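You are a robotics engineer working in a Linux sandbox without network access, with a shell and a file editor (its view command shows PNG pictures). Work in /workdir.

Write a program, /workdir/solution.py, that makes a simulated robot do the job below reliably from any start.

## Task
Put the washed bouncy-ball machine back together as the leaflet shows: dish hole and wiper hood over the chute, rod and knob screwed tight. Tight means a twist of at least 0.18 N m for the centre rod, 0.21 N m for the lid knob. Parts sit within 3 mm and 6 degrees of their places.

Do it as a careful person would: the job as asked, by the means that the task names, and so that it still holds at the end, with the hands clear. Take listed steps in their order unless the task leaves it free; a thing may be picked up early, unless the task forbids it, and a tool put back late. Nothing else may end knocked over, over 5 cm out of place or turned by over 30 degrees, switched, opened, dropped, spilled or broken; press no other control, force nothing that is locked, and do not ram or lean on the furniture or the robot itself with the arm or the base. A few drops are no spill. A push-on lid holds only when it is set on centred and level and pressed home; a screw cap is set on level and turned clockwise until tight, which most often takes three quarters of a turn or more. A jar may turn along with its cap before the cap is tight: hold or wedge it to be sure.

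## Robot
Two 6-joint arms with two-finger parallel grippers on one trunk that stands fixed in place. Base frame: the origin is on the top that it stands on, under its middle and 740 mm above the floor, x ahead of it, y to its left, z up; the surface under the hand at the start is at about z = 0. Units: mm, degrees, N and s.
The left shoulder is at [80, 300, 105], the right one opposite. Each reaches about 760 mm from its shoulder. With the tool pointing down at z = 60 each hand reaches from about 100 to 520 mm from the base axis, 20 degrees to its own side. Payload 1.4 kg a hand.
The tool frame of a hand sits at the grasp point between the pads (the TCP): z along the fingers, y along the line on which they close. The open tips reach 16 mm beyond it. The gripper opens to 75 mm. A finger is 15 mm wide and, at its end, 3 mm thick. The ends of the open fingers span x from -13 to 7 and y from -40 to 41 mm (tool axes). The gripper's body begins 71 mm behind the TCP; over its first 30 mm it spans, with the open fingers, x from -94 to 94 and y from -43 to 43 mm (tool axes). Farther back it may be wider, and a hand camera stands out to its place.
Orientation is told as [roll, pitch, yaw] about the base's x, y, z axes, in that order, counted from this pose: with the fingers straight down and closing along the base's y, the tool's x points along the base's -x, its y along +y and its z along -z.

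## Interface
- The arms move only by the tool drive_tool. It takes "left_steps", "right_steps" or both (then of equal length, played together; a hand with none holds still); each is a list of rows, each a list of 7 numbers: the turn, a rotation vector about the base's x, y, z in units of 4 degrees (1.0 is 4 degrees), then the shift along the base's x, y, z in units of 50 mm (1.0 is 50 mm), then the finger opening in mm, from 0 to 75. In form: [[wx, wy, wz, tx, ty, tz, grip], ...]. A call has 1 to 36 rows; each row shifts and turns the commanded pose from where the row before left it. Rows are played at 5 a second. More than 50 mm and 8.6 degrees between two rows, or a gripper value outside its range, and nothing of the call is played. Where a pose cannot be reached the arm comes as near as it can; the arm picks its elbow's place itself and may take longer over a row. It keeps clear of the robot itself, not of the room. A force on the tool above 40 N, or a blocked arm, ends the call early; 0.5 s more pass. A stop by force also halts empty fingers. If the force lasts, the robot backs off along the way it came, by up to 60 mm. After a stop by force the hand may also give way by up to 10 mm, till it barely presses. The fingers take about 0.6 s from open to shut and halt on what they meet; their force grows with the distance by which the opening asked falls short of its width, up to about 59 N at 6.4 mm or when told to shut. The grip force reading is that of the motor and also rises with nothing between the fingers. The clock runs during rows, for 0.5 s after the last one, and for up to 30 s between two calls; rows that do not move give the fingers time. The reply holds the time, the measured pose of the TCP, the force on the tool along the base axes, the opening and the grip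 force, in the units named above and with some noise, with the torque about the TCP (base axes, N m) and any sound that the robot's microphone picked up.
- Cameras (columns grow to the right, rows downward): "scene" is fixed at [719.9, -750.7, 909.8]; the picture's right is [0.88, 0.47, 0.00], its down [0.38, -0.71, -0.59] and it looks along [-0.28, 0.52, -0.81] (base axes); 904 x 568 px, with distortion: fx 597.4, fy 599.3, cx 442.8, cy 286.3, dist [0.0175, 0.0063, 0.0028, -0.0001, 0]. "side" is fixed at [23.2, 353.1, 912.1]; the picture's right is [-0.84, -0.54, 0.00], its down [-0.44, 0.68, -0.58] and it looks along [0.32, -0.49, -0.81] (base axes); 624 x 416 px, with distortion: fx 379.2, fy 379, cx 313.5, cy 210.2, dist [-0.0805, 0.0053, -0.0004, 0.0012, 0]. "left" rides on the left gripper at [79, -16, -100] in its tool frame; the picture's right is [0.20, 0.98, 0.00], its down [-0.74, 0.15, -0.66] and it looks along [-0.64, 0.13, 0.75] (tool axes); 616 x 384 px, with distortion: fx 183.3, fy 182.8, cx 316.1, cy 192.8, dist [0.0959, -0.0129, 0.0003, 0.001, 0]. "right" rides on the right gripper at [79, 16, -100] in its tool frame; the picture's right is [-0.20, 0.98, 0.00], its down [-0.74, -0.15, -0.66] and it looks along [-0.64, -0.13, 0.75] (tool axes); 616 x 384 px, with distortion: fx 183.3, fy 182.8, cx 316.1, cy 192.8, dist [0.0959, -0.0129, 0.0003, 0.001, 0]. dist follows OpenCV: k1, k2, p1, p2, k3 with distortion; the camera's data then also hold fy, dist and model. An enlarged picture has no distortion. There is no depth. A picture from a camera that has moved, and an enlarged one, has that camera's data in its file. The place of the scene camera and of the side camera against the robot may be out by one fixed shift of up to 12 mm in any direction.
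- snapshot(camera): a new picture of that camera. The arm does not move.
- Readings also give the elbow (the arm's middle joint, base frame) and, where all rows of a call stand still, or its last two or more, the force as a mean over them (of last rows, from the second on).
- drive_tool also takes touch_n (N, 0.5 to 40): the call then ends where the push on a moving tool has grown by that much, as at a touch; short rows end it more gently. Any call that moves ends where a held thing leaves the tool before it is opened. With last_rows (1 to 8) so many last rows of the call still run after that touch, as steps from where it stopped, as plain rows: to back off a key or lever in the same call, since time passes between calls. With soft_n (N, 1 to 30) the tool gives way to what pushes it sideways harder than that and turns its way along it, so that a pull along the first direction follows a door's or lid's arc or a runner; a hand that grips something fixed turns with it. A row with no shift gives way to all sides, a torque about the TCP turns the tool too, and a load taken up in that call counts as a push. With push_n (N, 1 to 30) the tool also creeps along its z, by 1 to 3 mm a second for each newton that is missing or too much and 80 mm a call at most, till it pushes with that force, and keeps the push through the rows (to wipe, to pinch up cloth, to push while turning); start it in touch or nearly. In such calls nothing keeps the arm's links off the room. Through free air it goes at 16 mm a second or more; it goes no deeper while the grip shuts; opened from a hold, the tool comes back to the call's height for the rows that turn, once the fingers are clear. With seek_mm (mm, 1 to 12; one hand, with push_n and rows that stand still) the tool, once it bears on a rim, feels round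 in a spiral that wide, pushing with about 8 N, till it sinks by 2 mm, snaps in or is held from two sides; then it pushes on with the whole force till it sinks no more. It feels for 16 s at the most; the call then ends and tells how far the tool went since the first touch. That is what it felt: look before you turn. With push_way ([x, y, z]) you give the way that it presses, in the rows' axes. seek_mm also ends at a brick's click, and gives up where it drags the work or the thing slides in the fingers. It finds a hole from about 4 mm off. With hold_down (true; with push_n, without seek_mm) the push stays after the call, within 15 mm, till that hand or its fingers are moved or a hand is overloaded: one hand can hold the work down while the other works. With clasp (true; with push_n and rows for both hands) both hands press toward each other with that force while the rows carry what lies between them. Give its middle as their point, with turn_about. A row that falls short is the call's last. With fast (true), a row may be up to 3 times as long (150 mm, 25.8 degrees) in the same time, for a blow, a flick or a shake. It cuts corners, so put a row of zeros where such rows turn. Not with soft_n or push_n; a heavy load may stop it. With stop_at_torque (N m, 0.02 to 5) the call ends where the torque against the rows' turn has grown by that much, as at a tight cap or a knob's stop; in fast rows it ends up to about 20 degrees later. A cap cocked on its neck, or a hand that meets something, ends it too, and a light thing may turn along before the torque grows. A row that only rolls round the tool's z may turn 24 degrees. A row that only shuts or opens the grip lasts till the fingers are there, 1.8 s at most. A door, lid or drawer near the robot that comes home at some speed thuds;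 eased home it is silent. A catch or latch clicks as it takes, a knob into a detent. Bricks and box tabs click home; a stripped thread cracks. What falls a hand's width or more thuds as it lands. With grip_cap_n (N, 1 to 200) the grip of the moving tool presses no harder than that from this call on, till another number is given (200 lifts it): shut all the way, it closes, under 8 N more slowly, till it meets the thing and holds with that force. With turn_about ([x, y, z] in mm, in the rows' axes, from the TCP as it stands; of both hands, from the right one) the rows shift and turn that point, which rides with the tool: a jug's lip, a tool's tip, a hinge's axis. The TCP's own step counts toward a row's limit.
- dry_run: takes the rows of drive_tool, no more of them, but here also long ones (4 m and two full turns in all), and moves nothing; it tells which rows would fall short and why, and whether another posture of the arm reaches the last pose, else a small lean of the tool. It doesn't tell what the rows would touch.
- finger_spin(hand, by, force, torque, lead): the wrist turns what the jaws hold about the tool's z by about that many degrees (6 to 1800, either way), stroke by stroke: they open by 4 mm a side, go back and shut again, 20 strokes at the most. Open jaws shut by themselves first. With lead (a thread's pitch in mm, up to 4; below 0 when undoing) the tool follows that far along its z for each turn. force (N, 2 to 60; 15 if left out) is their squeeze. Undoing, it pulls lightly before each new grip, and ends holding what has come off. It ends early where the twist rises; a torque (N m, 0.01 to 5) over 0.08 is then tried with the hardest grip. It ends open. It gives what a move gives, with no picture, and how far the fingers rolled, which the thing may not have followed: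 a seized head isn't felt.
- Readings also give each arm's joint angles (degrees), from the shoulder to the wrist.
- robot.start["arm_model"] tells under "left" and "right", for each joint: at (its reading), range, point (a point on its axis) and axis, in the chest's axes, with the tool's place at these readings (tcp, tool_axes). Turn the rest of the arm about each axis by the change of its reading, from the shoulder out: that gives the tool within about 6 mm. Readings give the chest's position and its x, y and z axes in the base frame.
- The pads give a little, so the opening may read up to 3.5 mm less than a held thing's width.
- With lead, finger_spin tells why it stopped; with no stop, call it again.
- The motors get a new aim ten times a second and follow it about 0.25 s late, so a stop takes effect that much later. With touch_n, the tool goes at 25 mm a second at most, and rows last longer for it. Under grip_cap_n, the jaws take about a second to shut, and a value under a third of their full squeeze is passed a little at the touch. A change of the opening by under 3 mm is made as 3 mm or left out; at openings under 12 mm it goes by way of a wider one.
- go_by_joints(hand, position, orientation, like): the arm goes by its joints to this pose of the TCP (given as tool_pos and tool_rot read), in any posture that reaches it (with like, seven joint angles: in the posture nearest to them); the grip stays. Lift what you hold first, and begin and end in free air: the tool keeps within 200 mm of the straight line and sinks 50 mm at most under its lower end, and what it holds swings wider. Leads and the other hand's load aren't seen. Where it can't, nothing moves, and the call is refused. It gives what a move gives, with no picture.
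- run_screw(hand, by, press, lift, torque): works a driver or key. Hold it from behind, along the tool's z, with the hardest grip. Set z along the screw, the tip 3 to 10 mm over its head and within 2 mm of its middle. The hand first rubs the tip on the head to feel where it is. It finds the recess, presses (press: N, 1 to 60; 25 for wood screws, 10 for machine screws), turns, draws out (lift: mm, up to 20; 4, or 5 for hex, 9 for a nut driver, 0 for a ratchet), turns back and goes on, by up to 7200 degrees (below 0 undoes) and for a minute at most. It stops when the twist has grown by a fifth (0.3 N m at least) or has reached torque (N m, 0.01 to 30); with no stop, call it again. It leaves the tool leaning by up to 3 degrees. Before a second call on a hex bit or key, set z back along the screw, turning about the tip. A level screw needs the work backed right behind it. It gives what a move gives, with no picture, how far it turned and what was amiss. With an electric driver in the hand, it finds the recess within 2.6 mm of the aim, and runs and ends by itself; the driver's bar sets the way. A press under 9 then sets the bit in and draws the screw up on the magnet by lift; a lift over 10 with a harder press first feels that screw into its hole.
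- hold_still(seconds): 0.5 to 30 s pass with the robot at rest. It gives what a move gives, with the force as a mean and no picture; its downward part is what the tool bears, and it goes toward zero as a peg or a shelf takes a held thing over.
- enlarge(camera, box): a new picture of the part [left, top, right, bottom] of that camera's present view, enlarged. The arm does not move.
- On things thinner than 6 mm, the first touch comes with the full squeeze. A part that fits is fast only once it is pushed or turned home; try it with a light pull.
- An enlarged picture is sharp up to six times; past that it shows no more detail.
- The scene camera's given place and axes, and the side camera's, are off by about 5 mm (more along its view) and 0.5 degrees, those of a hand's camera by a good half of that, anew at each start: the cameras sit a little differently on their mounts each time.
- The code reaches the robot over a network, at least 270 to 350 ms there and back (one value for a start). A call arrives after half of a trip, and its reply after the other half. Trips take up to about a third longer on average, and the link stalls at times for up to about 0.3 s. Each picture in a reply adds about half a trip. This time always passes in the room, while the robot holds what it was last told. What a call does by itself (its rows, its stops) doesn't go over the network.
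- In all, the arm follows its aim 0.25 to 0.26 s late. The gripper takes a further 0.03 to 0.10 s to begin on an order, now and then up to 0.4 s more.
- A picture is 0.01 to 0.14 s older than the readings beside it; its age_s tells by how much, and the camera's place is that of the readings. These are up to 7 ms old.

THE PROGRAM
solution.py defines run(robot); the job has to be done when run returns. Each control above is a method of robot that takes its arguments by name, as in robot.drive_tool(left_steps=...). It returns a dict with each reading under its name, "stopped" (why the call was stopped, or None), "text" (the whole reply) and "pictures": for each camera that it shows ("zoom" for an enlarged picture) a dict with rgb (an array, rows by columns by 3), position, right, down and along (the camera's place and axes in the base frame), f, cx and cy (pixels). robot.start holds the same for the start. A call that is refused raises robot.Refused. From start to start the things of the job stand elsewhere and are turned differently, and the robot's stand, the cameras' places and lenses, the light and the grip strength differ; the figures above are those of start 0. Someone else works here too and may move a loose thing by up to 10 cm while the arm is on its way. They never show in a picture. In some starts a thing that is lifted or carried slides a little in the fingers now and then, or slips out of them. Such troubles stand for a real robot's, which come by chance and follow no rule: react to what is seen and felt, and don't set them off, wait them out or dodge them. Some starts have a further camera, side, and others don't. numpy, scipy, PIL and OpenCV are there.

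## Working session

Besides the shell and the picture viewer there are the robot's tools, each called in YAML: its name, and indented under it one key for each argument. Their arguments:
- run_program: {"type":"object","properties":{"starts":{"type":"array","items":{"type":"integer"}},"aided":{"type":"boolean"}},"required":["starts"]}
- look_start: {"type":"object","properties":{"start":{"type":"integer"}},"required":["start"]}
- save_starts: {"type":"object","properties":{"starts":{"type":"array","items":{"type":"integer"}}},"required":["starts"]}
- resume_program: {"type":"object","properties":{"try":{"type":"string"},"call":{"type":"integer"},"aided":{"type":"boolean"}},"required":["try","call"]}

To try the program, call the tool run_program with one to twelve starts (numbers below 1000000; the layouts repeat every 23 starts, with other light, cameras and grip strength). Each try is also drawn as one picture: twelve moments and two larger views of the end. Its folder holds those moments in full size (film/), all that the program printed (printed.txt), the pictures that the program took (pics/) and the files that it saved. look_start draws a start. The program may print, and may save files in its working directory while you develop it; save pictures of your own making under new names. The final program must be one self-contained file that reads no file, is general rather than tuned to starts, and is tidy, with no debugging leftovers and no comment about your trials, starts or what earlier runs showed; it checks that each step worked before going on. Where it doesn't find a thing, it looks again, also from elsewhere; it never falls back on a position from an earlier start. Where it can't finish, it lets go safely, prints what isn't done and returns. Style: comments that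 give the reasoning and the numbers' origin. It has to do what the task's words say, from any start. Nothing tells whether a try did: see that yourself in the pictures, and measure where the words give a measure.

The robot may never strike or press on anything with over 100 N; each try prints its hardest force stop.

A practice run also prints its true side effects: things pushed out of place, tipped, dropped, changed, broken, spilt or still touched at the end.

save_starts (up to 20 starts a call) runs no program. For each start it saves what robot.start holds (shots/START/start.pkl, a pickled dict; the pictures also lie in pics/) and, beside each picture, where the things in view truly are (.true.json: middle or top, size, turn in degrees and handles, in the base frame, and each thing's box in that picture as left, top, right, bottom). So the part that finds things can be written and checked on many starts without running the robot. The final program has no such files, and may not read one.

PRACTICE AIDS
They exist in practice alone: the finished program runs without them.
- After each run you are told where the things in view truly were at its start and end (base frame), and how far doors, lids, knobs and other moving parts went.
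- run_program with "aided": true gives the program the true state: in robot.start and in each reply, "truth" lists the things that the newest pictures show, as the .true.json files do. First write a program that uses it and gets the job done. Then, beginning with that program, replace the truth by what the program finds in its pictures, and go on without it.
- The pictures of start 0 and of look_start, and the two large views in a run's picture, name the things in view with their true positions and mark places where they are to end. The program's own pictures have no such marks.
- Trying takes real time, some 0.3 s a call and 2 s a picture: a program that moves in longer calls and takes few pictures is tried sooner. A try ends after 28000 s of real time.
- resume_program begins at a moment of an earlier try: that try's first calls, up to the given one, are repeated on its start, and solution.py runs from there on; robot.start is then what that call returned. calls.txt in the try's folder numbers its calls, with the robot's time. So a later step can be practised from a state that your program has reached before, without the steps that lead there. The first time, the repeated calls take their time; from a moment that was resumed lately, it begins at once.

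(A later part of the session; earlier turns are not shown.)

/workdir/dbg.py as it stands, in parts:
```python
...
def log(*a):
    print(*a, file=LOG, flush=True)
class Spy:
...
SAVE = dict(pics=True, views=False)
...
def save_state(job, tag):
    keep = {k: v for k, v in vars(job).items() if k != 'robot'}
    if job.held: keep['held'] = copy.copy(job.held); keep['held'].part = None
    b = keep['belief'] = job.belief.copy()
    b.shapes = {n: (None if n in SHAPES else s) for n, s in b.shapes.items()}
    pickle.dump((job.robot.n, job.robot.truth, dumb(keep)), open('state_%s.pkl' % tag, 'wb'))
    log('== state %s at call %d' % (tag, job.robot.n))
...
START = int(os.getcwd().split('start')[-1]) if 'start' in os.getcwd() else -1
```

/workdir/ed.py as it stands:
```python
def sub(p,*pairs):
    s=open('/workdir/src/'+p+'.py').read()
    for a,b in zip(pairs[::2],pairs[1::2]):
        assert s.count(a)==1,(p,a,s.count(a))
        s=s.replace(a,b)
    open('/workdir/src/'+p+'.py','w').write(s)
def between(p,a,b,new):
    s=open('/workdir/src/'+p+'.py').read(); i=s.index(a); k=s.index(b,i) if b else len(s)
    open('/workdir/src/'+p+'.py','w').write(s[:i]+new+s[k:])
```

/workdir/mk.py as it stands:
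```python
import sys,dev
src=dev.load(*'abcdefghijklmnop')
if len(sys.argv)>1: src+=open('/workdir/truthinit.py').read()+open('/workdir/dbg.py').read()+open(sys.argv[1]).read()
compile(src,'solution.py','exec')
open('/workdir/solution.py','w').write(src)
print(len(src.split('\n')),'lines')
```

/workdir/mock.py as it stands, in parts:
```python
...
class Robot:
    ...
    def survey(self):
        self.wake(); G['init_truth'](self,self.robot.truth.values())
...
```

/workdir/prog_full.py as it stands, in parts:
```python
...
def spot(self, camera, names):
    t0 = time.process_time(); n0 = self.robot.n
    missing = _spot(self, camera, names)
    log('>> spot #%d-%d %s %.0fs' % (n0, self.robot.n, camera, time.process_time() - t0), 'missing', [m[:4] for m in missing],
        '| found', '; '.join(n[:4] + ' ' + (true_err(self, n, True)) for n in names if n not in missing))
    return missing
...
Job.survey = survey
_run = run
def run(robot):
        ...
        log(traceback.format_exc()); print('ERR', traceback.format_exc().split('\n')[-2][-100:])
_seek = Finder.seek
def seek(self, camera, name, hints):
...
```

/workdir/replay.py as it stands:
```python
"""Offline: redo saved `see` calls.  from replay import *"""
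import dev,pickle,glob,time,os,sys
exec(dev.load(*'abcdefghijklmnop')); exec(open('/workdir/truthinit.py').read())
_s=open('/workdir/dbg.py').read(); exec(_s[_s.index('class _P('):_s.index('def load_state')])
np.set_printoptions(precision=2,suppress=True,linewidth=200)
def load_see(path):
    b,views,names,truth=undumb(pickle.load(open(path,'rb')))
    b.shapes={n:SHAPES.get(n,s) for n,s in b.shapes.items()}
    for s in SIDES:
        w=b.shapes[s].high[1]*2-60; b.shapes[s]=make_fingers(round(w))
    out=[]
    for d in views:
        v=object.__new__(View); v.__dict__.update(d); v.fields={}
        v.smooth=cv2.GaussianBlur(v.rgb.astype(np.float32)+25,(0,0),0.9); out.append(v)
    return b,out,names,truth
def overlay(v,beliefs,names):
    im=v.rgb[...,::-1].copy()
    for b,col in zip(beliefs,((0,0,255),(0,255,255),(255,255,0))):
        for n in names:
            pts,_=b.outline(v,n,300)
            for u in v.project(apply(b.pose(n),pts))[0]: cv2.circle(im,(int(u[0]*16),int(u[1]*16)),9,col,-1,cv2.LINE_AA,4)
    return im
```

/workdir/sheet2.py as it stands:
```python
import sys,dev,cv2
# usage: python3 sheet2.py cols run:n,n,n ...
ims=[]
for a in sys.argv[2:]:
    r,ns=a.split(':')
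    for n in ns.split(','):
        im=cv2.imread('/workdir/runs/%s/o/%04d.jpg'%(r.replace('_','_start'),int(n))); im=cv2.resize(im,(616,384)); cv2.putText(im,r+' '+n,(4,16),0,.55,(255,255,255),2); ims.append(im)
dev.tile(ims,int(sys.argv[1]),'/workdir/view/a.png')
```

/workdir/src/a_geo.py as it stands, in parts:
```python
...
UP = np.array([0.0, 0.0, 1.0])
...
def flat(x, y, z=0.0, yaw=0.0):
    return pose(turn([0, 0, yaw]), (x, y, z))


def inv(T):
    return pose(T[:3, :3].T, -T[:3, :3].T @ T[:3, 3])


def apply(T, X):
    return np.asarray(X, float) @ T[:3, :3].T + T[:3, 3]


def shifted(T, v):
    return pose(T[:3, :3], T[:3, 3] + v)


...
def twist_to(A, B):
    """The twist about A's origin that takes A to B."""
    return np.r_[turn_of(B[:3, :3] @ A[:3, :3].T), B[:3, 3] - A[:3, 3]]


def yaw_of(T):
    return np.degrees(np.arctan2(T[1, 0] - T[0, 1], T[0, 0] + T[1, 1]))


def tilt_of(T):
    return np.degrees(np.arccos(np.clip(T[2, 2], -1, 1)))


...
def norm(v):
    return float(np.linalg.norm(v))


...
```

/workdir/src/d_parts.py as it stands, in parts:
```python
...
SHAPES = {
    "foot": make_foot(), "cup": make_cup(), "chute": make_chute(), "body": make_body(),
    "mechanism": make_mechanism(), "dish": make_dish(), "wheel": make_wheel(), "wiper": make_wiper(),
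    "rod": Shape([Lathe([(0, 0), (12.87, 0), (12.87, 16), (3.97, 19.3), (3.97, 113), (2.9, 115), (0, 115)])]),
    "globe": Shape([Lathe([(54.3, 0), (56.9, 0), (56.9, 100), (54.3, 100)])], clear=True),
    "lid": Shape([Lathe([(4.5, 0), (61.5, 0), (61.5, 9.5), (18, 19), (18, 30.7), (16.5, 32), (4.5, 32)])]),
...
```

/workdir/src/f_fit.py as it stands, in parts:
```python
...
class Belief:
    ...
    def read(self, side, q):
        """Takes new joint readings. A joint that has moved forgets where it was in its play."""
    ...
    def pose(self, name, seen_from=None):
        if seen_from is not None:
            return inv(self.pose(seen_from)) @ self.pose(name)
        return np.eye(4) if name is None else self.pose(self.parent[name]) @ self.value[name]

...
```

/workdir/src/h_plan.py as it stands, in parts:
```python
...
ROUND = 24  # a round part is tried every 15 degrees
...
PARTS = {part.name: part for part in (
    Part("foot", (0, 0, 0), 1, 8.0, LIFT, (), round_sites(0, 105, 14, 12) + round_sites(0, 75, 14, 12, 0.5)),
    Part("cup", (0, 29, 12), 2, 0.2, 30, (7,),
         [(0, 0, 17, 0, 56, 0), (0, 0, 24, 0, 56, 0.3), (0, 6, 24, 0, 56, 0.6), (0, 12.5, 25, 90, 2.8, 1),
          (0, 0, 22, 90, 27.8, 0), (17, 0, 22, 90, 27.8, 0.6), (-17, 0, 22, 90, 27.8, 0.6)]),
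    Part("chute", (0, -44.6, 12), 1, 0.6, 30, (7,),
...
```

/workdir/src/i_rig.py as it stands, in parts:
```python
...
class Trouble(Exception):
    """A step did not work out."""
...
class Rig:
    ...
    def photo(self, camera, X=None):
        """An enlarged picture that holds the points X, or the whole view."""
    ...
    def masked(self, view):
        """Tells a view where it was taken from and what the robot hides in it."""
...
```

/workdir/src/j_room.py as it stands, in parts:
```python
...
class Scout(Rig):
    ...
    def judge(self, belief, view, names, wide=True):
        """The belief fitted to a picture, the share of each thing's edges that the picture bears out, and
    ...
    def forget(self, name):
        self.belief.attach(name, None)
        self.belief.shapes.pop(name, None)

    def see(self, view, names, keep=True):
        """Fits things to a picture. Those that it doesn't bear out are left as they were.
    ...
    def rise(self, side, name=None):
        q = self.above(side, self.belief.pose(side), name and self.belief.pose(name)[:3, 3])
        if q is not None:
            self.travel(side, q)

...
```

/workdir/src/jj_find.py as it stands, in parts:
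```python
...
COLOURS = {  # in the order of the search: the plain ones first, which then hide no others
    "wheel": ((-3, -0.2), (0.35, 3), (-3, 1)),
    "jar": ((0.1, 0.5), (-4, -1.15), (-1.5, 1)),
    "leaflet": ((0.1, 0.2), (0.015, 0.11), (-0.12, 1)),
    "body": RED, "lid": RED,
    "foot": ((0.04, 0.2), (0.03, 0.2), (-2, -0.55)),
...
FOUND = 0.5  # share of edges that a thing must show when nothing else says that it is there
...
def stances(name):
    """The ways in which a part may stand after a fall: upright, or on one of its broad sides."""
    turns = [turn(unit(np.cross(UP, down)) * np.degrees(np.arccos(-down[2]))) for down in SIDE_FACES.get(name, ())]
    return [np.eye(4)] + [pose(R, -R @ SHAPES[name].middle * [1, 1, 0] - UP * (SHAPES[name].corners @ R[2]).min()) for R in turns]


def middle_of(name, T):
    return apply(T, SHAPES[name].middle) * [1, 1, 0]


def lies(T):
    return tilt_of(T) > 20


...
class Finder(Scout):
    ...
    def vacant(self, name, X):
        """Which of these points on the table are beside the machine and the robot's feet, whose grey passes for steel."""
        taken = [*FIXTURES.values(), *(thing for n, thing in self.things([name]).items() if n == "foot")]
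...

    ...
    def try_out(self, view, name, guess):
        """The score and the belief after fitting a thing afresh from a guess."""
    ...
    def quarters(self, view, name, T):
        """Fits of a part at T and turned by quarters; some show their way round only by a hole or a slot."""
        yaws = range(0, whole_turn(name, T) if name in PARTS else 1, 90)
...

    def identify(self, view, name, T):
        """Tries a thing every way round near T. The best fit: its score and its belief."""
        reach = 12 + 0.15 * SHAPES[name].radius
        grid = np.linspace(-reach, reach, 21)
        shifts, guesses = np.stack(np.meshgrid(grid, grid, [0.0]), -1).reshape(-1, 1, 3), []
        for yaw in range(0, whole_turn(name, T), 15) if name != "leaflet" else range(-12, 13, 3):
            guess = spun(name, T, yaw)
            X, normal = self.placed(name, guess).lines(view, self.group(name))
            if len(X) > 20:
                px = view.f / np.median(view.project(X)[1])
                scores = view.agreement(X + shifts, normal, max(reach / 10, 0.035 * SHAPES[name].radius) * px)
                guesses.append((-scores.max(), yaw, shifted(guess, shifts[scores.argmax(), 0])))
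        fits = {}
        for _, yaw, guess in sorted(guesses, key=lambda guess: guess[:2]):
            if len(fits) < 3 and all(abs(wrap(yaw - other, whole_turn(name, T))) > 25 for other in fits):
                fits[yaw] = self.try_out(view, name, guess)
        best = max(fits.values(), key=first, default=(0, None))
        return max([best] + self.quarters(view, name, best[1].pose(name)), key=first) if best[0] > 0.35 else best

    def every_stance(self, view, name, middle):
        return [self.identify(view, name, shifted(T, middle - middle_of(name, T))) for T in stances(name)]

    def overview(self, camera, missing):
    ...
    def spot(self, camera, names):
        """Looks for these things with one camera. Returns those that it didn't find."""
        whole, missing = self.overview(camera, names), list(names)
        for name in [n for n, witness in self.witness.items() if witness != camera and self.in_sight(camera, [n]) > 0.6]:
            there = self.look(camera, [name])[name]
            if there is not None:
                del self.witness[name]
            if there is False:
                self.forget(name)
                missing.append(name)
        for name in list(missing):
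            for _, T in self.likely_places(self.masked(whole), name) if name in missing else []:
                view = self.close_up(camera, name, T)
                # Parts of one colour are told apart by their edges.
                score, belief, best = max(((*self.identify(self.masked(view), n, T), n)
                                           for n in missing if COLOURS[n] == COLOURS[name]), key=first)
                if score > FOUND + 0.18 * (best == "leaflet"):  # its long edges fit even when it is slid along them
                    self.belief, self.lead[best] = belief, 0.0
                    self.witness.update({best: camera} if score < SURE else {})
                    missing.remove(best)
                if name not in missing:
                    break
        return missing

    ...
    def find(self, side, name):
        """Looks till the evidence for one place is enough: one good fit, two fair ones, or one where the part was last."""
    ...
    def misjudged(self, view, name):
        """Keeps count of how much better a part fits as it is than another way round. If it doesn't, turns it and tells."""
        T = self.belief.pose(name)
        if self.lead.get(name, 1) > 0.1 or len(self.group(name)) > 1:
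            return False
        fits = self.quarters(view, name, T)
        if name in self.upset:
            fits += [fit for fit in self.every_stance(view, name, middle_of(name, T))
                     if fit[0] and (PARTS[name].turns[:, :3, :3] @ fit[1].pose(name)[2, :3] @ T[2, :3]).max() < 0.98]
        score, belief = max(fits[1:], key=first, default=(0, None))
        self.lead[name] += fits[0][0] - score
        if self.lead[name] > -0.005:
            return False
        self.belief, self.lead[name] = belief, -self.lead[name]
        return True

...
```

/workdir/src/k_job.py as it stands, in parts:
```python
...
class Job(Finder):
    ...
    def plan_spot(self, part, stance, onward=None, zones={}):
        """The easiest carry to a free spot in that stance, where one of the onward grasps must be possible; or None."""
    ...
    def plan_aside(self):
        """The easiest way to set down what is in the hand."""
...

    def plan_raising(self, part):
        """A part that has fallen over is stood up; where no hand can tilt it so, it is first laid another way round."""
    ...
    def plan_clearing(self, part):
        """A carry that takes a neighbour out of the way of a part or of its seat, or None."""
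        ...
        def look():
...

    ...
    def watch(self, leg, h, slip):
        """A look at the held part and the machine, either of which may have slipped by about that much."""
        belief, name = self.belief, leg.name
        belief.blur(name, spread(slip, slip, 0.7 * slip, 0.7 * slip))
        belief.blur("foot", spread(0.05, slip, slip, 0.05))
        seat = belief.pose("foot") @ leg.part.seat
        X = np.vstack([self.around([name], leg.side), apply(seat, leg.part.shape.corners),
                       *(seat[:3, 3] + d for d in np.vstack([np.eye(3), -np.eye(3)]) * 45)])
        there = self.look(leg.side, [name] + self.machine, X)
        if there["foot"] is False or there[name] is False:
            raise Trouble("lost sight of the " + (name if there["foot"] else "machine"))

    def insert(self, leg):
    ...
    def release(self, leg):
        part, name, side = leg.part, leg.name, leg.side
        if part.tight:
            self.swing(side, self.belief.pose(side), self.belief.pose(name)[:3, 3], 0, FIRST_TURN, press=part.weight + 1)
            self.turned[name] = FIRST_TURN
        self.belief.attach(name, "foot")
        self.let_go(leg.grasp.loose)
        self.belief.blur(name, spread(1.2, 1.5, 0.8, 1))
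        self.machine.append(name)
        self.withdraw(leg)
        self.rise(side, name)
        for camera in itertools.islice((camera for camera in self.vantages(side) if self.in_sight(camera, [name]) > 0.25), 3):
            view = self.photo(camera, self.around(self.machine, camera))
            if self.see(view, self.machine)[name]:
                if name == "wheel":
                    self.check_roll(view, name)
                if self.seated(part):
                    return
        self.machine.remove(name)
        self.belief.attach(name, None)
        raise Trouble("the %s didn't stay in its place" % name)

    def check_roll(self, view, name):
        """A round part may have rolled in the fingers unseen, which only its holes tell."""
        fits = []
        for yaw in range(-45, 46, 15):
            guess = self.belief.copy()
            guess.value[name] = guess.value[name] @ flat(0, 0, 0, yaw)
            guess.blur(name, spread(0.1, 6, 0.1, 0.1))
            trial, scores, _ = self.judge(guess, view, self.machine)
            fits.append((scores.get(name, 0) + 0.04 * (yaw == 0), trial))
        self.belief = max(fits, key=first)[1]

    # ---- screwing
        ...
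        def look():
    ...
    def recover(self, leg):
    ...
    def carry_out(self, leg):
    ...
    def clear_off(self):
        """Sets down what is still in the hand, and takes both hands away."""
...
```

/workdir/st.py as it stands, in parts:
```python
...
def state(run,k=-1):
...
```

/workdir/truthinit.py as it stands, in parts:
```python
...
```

```bash
cd /workdir; grep " see " runs/027_start137/log.txt | awk '{n=substr($2,2)+0} n>=385&&n<=416 || n>=848&&n<=877' | cut -c1-150;  python3 sheet2.py 2 027_137:416,429,852,876
```

```text
 see #391 left 0.5s dish 0.59/447  
 see #394 left 0.2s dish 0.71/411  
 see #395 left 0.1s  
 see #397 left 0.4s dish 0.61/462  
 see #399 left 0.3s dish 0.60/460  
 see #401 left 0.4s dish 0.62/400  
 see #403 left 0.3s dish 0.62/388  
 see #406 left 0.6s dish 0.59/369  
 see #410 left 0.8s foot 0.44/210 ; cup 0.51/331; body 0.83/279; mech 0.76/263 
 see #411 left 0.6s foot 0.42/211; cup 0.47/330 
 see #413 left 1.3s dish 0.57/368 ; foot 0.44/198; cup 0.66/320; body 0.77/215; mech 0.78/174 
 see #416 left 1.4s dish 0.56/368 ; foot 0.42/135; cup 0.64/287; body 0.80/201; mech 0.81/203 
 see #850 left 1.8s dish 0.57/355 ; foot 0.52/173; cup 0.65/422; body 0.83/191; mech 0.79/214 
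 see #852 left 1.5s dish 0.69/371  
 see #853 left 0.7s foot 0.50/199 ; cup 0.71/423; body 0.86/194; mech 0.78/209 
 see #855 left 0.5s foot 0.74/83 ; cup 0.90/109; chut 0.77/197; body 0.84/333; mech 0.71/288 
 see #856 left 0.5s  
 see #858 left 1.5s dish 0.70/372 ; foot 0.53/186; cup 0.63/417; body 0.76/284; mech 0.74/192 
 see #861 left 1.7s dish 0.71/373 ; foot 0.54/170; cup 0.67/414; body 0.83/252; mech 0.75/220 
 see #863 left 1.4s dish 0.72/372 ; foot 0.54/169; cup 0.60/412; body 0.83/246; mech 0.77/220 
 see #876 left 1.4s dish 0.71/363 ; foot 0.75/77; body 0.79/133; mech 0.67/162 
```

View /workdir/view/a.png

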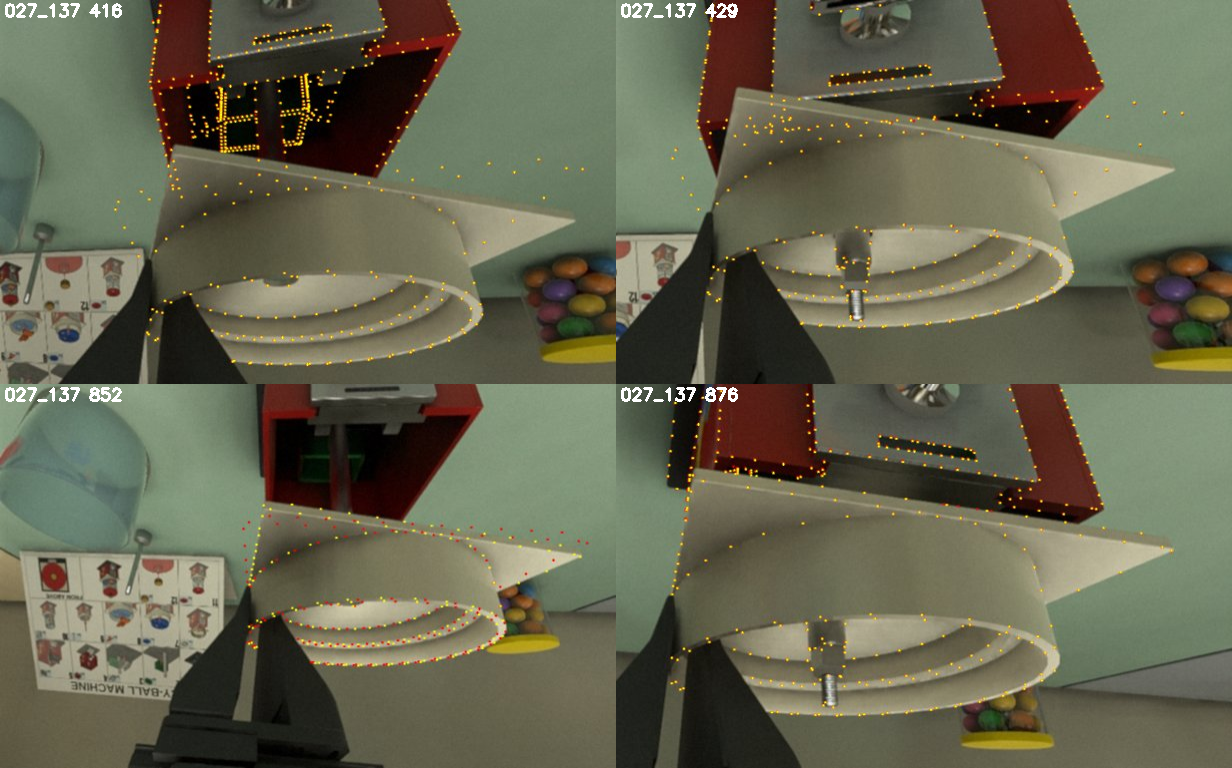

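```bash
cd /workdir; grep -E " see .*dish|misj.*dish" runs/027_start137/log.txt | awk '{n=substr($2,2)+0} n<=391' | cut -c1-130 | tail -16; ls runs/027_start137/o | awk '$1>"0362" && $1<"0407"' | tr '\n' ' '; python3 sheet2.py 3 027_137:371,378,391,394,397,406
```

```text
 see #366 left 0.3s dish 0.65/473  
>> misjudged #366 left dish lead 0.000 -> 0.011 False
 see #369 left 0.3s dish 0.64/451  
>> misjudged #369 left dish lead 0.011 -> 0.014 False
 see #371 left 0.3s dish 0.65/399  
>> misjudged #371 left dish lead 0.014 -> 0.021 False
 see #373 left 0.3s dish 0.66/396  
>> misjudged #373 left dish lead 0.021 -> 0.018 False
 see #376 left 0.5s dish 0.63/384  
 see #381 left 0.7s dish 0.64/384  
 see #391 left 0.5s dish 0.59/447  
>> misjudged #394 left dish lead 0.018 -> 0.025 False
>> misjudged #397 left dish lead 0.025 -> 0.044 False
>> misjudged #399 left dish lead 0.044 -> 0.057 False
>> misjudged #401 left dish lead 0.057 -> 0.064 False
>> misjudged #403 left dish lead 0.064 -> 0.070 False
0362.jpg 0366.jpg 0367.jpg 0369.jpg 0371.jpg 0373.jpg 0376.jpg 0379.jpg 0381.jpg 0391.jpg 0394.jpg 0395.jpg 0397.jpg 0399.jpg 0401.jpg 0403.jpg 0406.jpg [ WARN:0@0.012] global loadsave.cpp:275 findDecoder imread_('/workdir/runs/027_start137/o/0378.jpg'): can't open/read file: check file path/integrity
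Traceback (most recent call last):
  File "/workdir/sheet2.py", line 7, in <module>
    im=cv2.imread('/workdir/runs/%s/o/%04d.jpg'%(r.replace('_','_start'),int(n))); im=cv2.resize(im,(616,384)); cv2.putText(im,r+' '+n,(4,16),0,.55,(255,255,255),2); ims.append(im)
                                                                                      ~~~~~~~~~~^^^^^^^^^^^^^^
cv2.error: OpenCV(4.12.0) /io/opencv/modules/imgproc/src/resize.cpp:4208: error: (-215:Assertion failed) !ssize.empty() in function 'resize'
```

View /workdir/view/a.png

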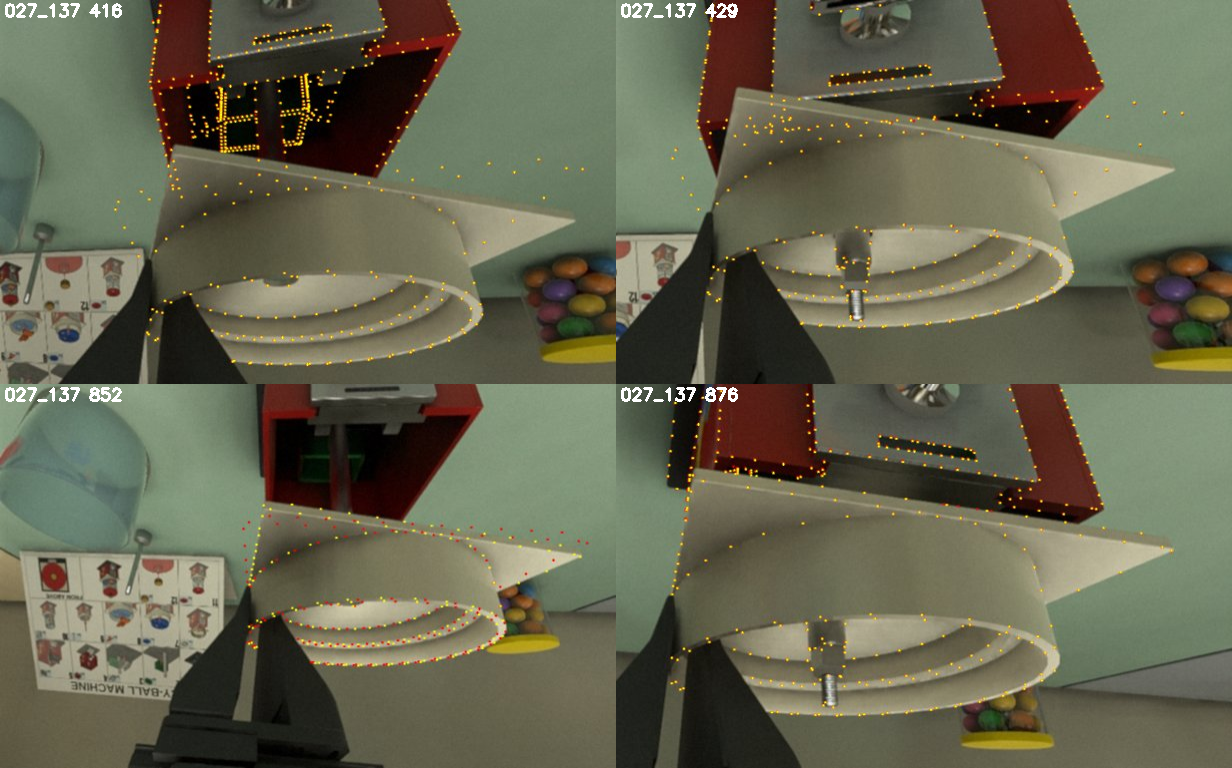

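```bash
cd /workdir; sed -i 's/^    im=cv2.imread/    import glob as _g; n=min((int(f[-8:-4]) for f in _g.glob("\/workdir\/runs\/%s\/o\/*.jpg"%r.replace("_","_start"))),key=lambda k:abs(k-int(n))).__str__()\n    im=cv2.imread/' sheet2.py; python3 sheet2.py 3 027_137:366,371,381,394,397,406; grep -E "dish" runs/027_start137/log.txt | head -8 | cut -c1-200
```

```text
>> spot #6-26 scene 21s missing ['leaf', 'lid', 'cup', 'knob', 'glob', 'mech', 'chut', 'rod'] | found whee ; jar ; body ; foot ; dish ; wipe 
 see #27 side 1.9s body 0.79/595 ; foot 0.63/386; dish 0.61/150; whee 0.71/212; jar 0.78/542 
 see #46 scene 1.0s foot 0.74/661 ; rod 0.91/253; whee 0.88/638; body 0.85/362; dish 0.76/184; wipe 0.84/358; lid 0.99/55; glob 0.67/122; jar 0.66/43; leaf 0.92/510 
 see #50 side 1.5s body 0.81/535 ; lid 0.73/544; rod 0.67/254; foot 0.64/429; mech 0.62/406; whee 0.64/310; dish 0.61/147; glob 0.75/357; jar 0.55/538; leaf 0.82/746 
 see #55 right 5.1s foot 0.71/741 ; whee 0.70/635; body 0.74/391; wipe 0.62/461; mech 0.47/406; chut 0.68/394; dish 0.68/325; glob 0.54/585; jar 0.47/507; leaf 0.95/195 
 see #61 left 3.1s foot 0.70/724 ; rod 0.86/185; mech 0.59/460; chut 0.75/440; cup 0.75/571; wipe 0.84/152; dish 0.54/171; knob 0.69/190; body 0.95/64; jar 0.58/343; leaf 0.82/490 
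== SURVEY whee ; jar ; body ; foot ; dish ; wipe ; leaf ; lid ; mech ; glob ; rod ; chut ; cup ; knob 
 see #270 scene 1.1s whee 0.87/639 ; wipe 0.83/356; dish 0.62/228; foot 0.81/293; chut 0.75/222; body 0.77/634; knob 0.75/198; lid 0.90/117; glob 0.63/484; jar 0.63/542; leaf 0.74/739 
```

View /workdir/view/a.png

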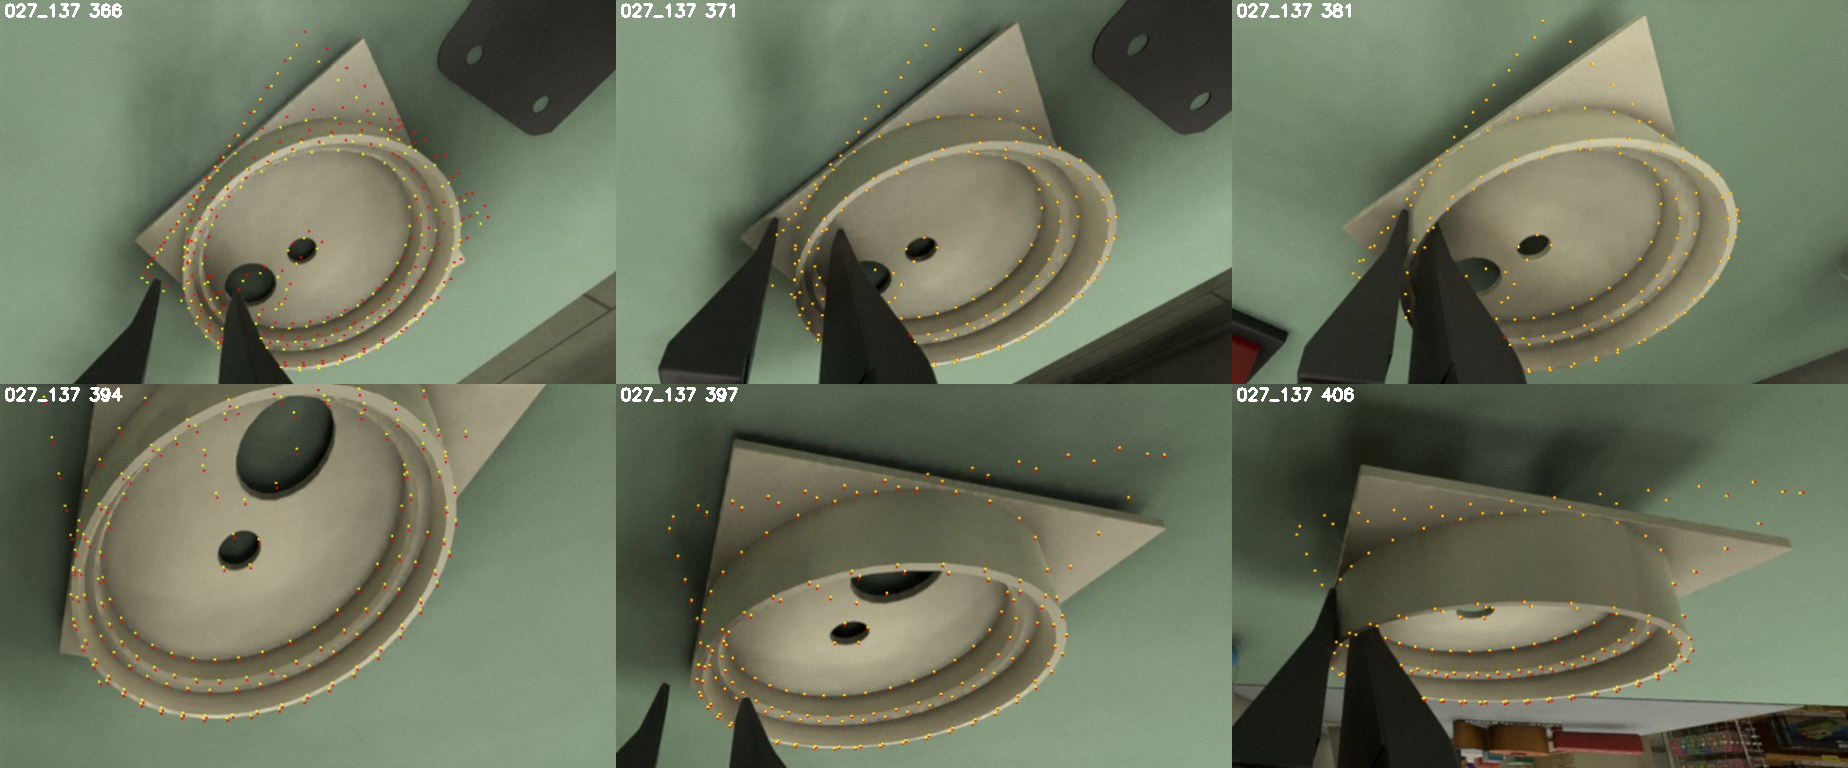

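```bash
cd /workdir; cat > /tmp/t.py <<'E'
exec(open('ed.py').read())
sub('jj_find','''        """Tries a thing every way round near T. The best fit: its score and its belief."""''','''        """Tries a thing every way round near T. The likeliest fits, each as its score and its belief."""''',
'''        best = max(fits.values(), key=first, default=(0, None))
        return max([best] + self.quarters(view, name, best[1].pose(name)), key=first) if best[0] > 0.35 else best
''','''        score, belief = max(fits.values(), key=first, default=(0, None))
        return [*fits.values(), *(self.quarters(view, name, belief.pose(name)) if score > 0.35 else ())]
''','''        return [self.identify(view, name, shifted(T, middle - middle_of(name, T))) for T in stances(name)]
''','''        return [fit for T in stances(name) for fit in self.identify(view, name, shifted(T, middle - middle_of(name, T)))]
''','''                score, belief, best = max(((*self.identify(self.masked(view), n, T), n)
                                           for n in missing if COLOURS[n] == COLOURS[name]), key=first)
''','''                fits = [(*fit, n) for n in missing if COLOURS[n] == COLOURS[name] for fit in self.identify(view, n, T)]
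                score, belief, best = max(fits, key=first, default=(0, None, name))
''')
between('jj_find','        fits = self.quarters(view, name, T)\n        if name in self.upset','        if self.lead[name] > -0.005','''        part, alike, others = PARTS[name], [(0, None)], [(0, None)]
        fits = self.every_stance(view, name, middle_of(name, T)) if name in self.upset else self.identify(view, name, T)
        for fit in [self.try_out(view, name, T)] + fits:
            angle = min(norm(twist_to(T @ way, fit[1].pose(name))[:3]) for way in part.turns)
            (alike if angle < (12 if part.fold == ROUND else 7) else others).append(fit)
        score, belief = max(others, key=first)
        self.lead[name] += max(alike, key=first)[0] - score
''')
sub('k_job','''        there = self.look(leg.side, [name] + self.machine, X)
        if there["foot"] is False or there[name] is False:
            raise Trouble("lost sight of the " + (name if there["foot"] else "machine"))
''','''        view = self.photo(leg.side, X)
        there = self.see(view, [name] + self.machine)
        if there["foot"] is False or there[name] is False:
            raise Trouble("lost sight of the " + (name if there["foot"] else "machine"))
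        if slip >= 1 and name in ("dish", "wheel"):
            self.check_roll(view, name, [name])
''','''                    self.check_roll(view, name)
''','''                    self.check_roll(view, name, self.machine)
''','''    def check_roll(self, view, name):
        """A round part may have rolled in the fingers unseen, which only its holes tell."""''','''    def check_roll(self, view, name, names):
        """A round part may have rolled in the fingers unseen, which only its holes or corners tell."""''',
'''            trial, scores, _ = self.judge(guess, view, self.machine)
            fits.append((scores.get(name, 0) + 0.04 * (yaw == 0), trial))
        self.belief = max(fits, key=first)[1]
''','''            trial, scores, _ = self.judge(guess, view, names)
            fits.append((scores.get(name, 0) + 0.04 * (yaw == 0), trial))
        belief = max(fits, key=first)[1]
        if abs(yaw_of(inv(self.belief.value[name]) @ belief.value[name])) > 2:
            self.belief = belief
''')
E
python3 - < /tmp/t.py
cat > /tmp/t.py <<'E'
exec(open('st.py').read())
def job_for(run,n,k=-1):
    j=state(run,k); j.doubted=set(); j.witness={}
    b,(v,),names,_=load_see('runs/%s/v/%04d.pkl'%(run,n)); j.belief=b; j.machine=['foot']+[m for m in b.shapes if b.parent[m]=='foot']
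    return j,v,names
for run,n,name in (('027_start137',366,'dish'),('027_start137',371,'dish'),('027_start137',394,'dish'),('027_start137',397,'dish'),('027_start130',251,'dish'),('027_start130',253,'dish'),('027_start130',296,'wheel'),('027_start130',207,'mechanism'),('027_start130',137,'body'),('027_start130',40,'cup'),('027_start130',76,'chute')):
    j,v,names=job_for(run,n); j.upset=set(); j.see(v,names); j.lead[name]=0; y=yaw_of(j.belief.pose(name)); t0=time.process_time()
    r=j.misjudged(v,name); print(run,n,name,r,'%.3f'%j.lead[name],'%.1f -> %.1f'%(y,yaw_of(j.belief.pose(name))),'%.1fs'%(time.process_time()-t0))
for run,n,name in (('027_start137',413,'dish'),('027_start137',435,'dish'),('027_start137',858,'dish')):
    j,v,names=job_for(run,n); j.see(v,names); T=j.belief.value[name]; t0=time.process_time()
    j.check_roll(v,name,[name]); print(run,n,name,'%.1f'%yaw_of(inv(T)@j.belief.value[name]),'%.1fs'%(time.process_time()-t0))
E
python3 - < /tmp/t.py
```

```text
027_start137 366 dish True 0.116 170.6 -> 155.4 2.2s
027_start137 371 dish True 0.117 170.6 -> 155.4 2.1s
027_start137 394 dish True 0.072 -0.3 -> -18.9 2.1s
027_start137 397 dish True 0.151 -0.5 -> -19.0 2.3s
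027_start130 251 dish False 0.050 -154.7 -> -154.7 2.2s
027_start130 253 dish False 0.043 -154.7 -> -154.7 2.3s
027_start130 296 wheel False 0.093 -113.0 -> -113.0 1.5s
027_start130 207 mechanism False 0.325 -77.2 -> -77.2 2.0s
027_start130 137 body False 0.127 67.9 -> 67.9 2.4s
027_start130 40 cup False 0.672 98.2 -> 98.2 1.1s
027_start130 76 chute False 0.473 144.2 -> 144.2 1.3s
027_start137 413 dish -18.7 0.8s
027_start137 435 dish -18.7 0.9s
027_start137 858 dish 0.0 0.9s
```

```bash
cd /workdir
python3 - <<'E'
s=open('/workdir/prog_full.py').read()
a=s[:s.index('_run = run')]+s[s.index('_seek = Finder.seek'):]
a+='''
TRIALS = [[('mechanism', 1), ('rod', 1), ('cup', 1)], [('mechanism', 2), ('globe', 1), ('chute', 1)], [('body', 1), ('knob', 1), ('cup', 2)],
          [('rod', 1), ('body', 4), ('chute', 3)], [('mechanism', 1), ('globe', 1), ('knob', 1)], [('body', 2), ('rod', 1), ('mechanism', 2)]]
def tell(job, name):
    t = job.robot.truth.get(name, {}); T = job.belief.pose(name)
    return 'true %s yaw %s tilt %s (#%s) belief %s tilt %.0f' % (t.get('centre'), t.get('yaw'), t.get('tilt'), t.get('n'), apply(T, SHAPES[name].middle).round(), tilt_of(T))
def run(robot):
    SAVE['views'] = True
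    job = Job(Spy(robot))
    try:
        job.survey()
        for name, k in TRIALS[START % 6]:
            part = PARTS[name]; out = '%s%d:' % (name, k)
            try:
                for attempt in range(3):
                    leg = job.plan_spot(part, stances(name)[k])
                    if leg is None: break
                    log('== LAY #%d' % job.robot.n, name, k, leg.side, leg.grasp.lean, leg.grasp.low, leg.spot[:2, 3])
                    try: job.carry_out(leg); break
                    except Moved: pass
                    except Trouble: job.recover(leg)
                if leg is None: print(out, 'no lay'); continue
                job.rise(leg.side); job.photo(leg.side); log('== LAID', tell(job, name)); out += ' laid %s' % job.robot.truth[name].get('tilt')
                job.forget(name); job.belief.value[name] = flat(*job.belief.pose(name)[:2, 3] + [20, -20])
                job.find(leg.side, name); log('== FOUND', tell(job, name)); out += ' seen %.0f' % tilt_of(job.belief.pose(name))
                for attempt in range(6):
                    if not job.held and not lies(job.belief.pose(name)): break
                    save_state(job, '%04d' % job.robot.n)
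                    try: leg = job.plan_aside() if job.held else job.plan_raising(part)
                    except Stuck:
                        leg = job.plan_clearing(part)
                        if not leg: raise
                    log('== RAISE #%d' % job.robot.n, leg.name, leg.side, leg.grasp.lean, leg.grasp.low, leg.grasp.width, leg.spot[:2, 3], 'tilt %.0f' % tilt_of(leg.spot))
                    try: job.carry_out(leg); out += ' ok'
                    except Moved: out += ' moved'
                    except Trouble as e: out += ' [%s]' % str(e)[:40]; job.recover(leg)
                job.photo(leg.side); log('== END', tell(job, name)); print(out, 'end', job.robot.truth[name].get('tilt', 0))
            except Trouble as e: print(out, 'GAVE UP', e); log('!! GAVE UP', e)
            if job.held: job.clear_off()
    except Exception:
        log(traceback.format_exc()); print('ERR', traceback.format_exc().split('\\n')[-2][-100:])
'''
open('/workdir/prog_lie.py','w').write(a)
E
python3 mk.py prog_full.py; timeout 300 python3 mock.py 15 2>&1 | tail -3; grep -E "TROUBLE|Trace" /tmp/mock/log.txt | head; python3 mk.py prog_lie.py
```

```text
2603 lines
The rod holds a twist of 0.50 N m.
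The knob holds a twist of 0.50 N m.
The machine is together, with rod and knob tight.
2638 lines
```

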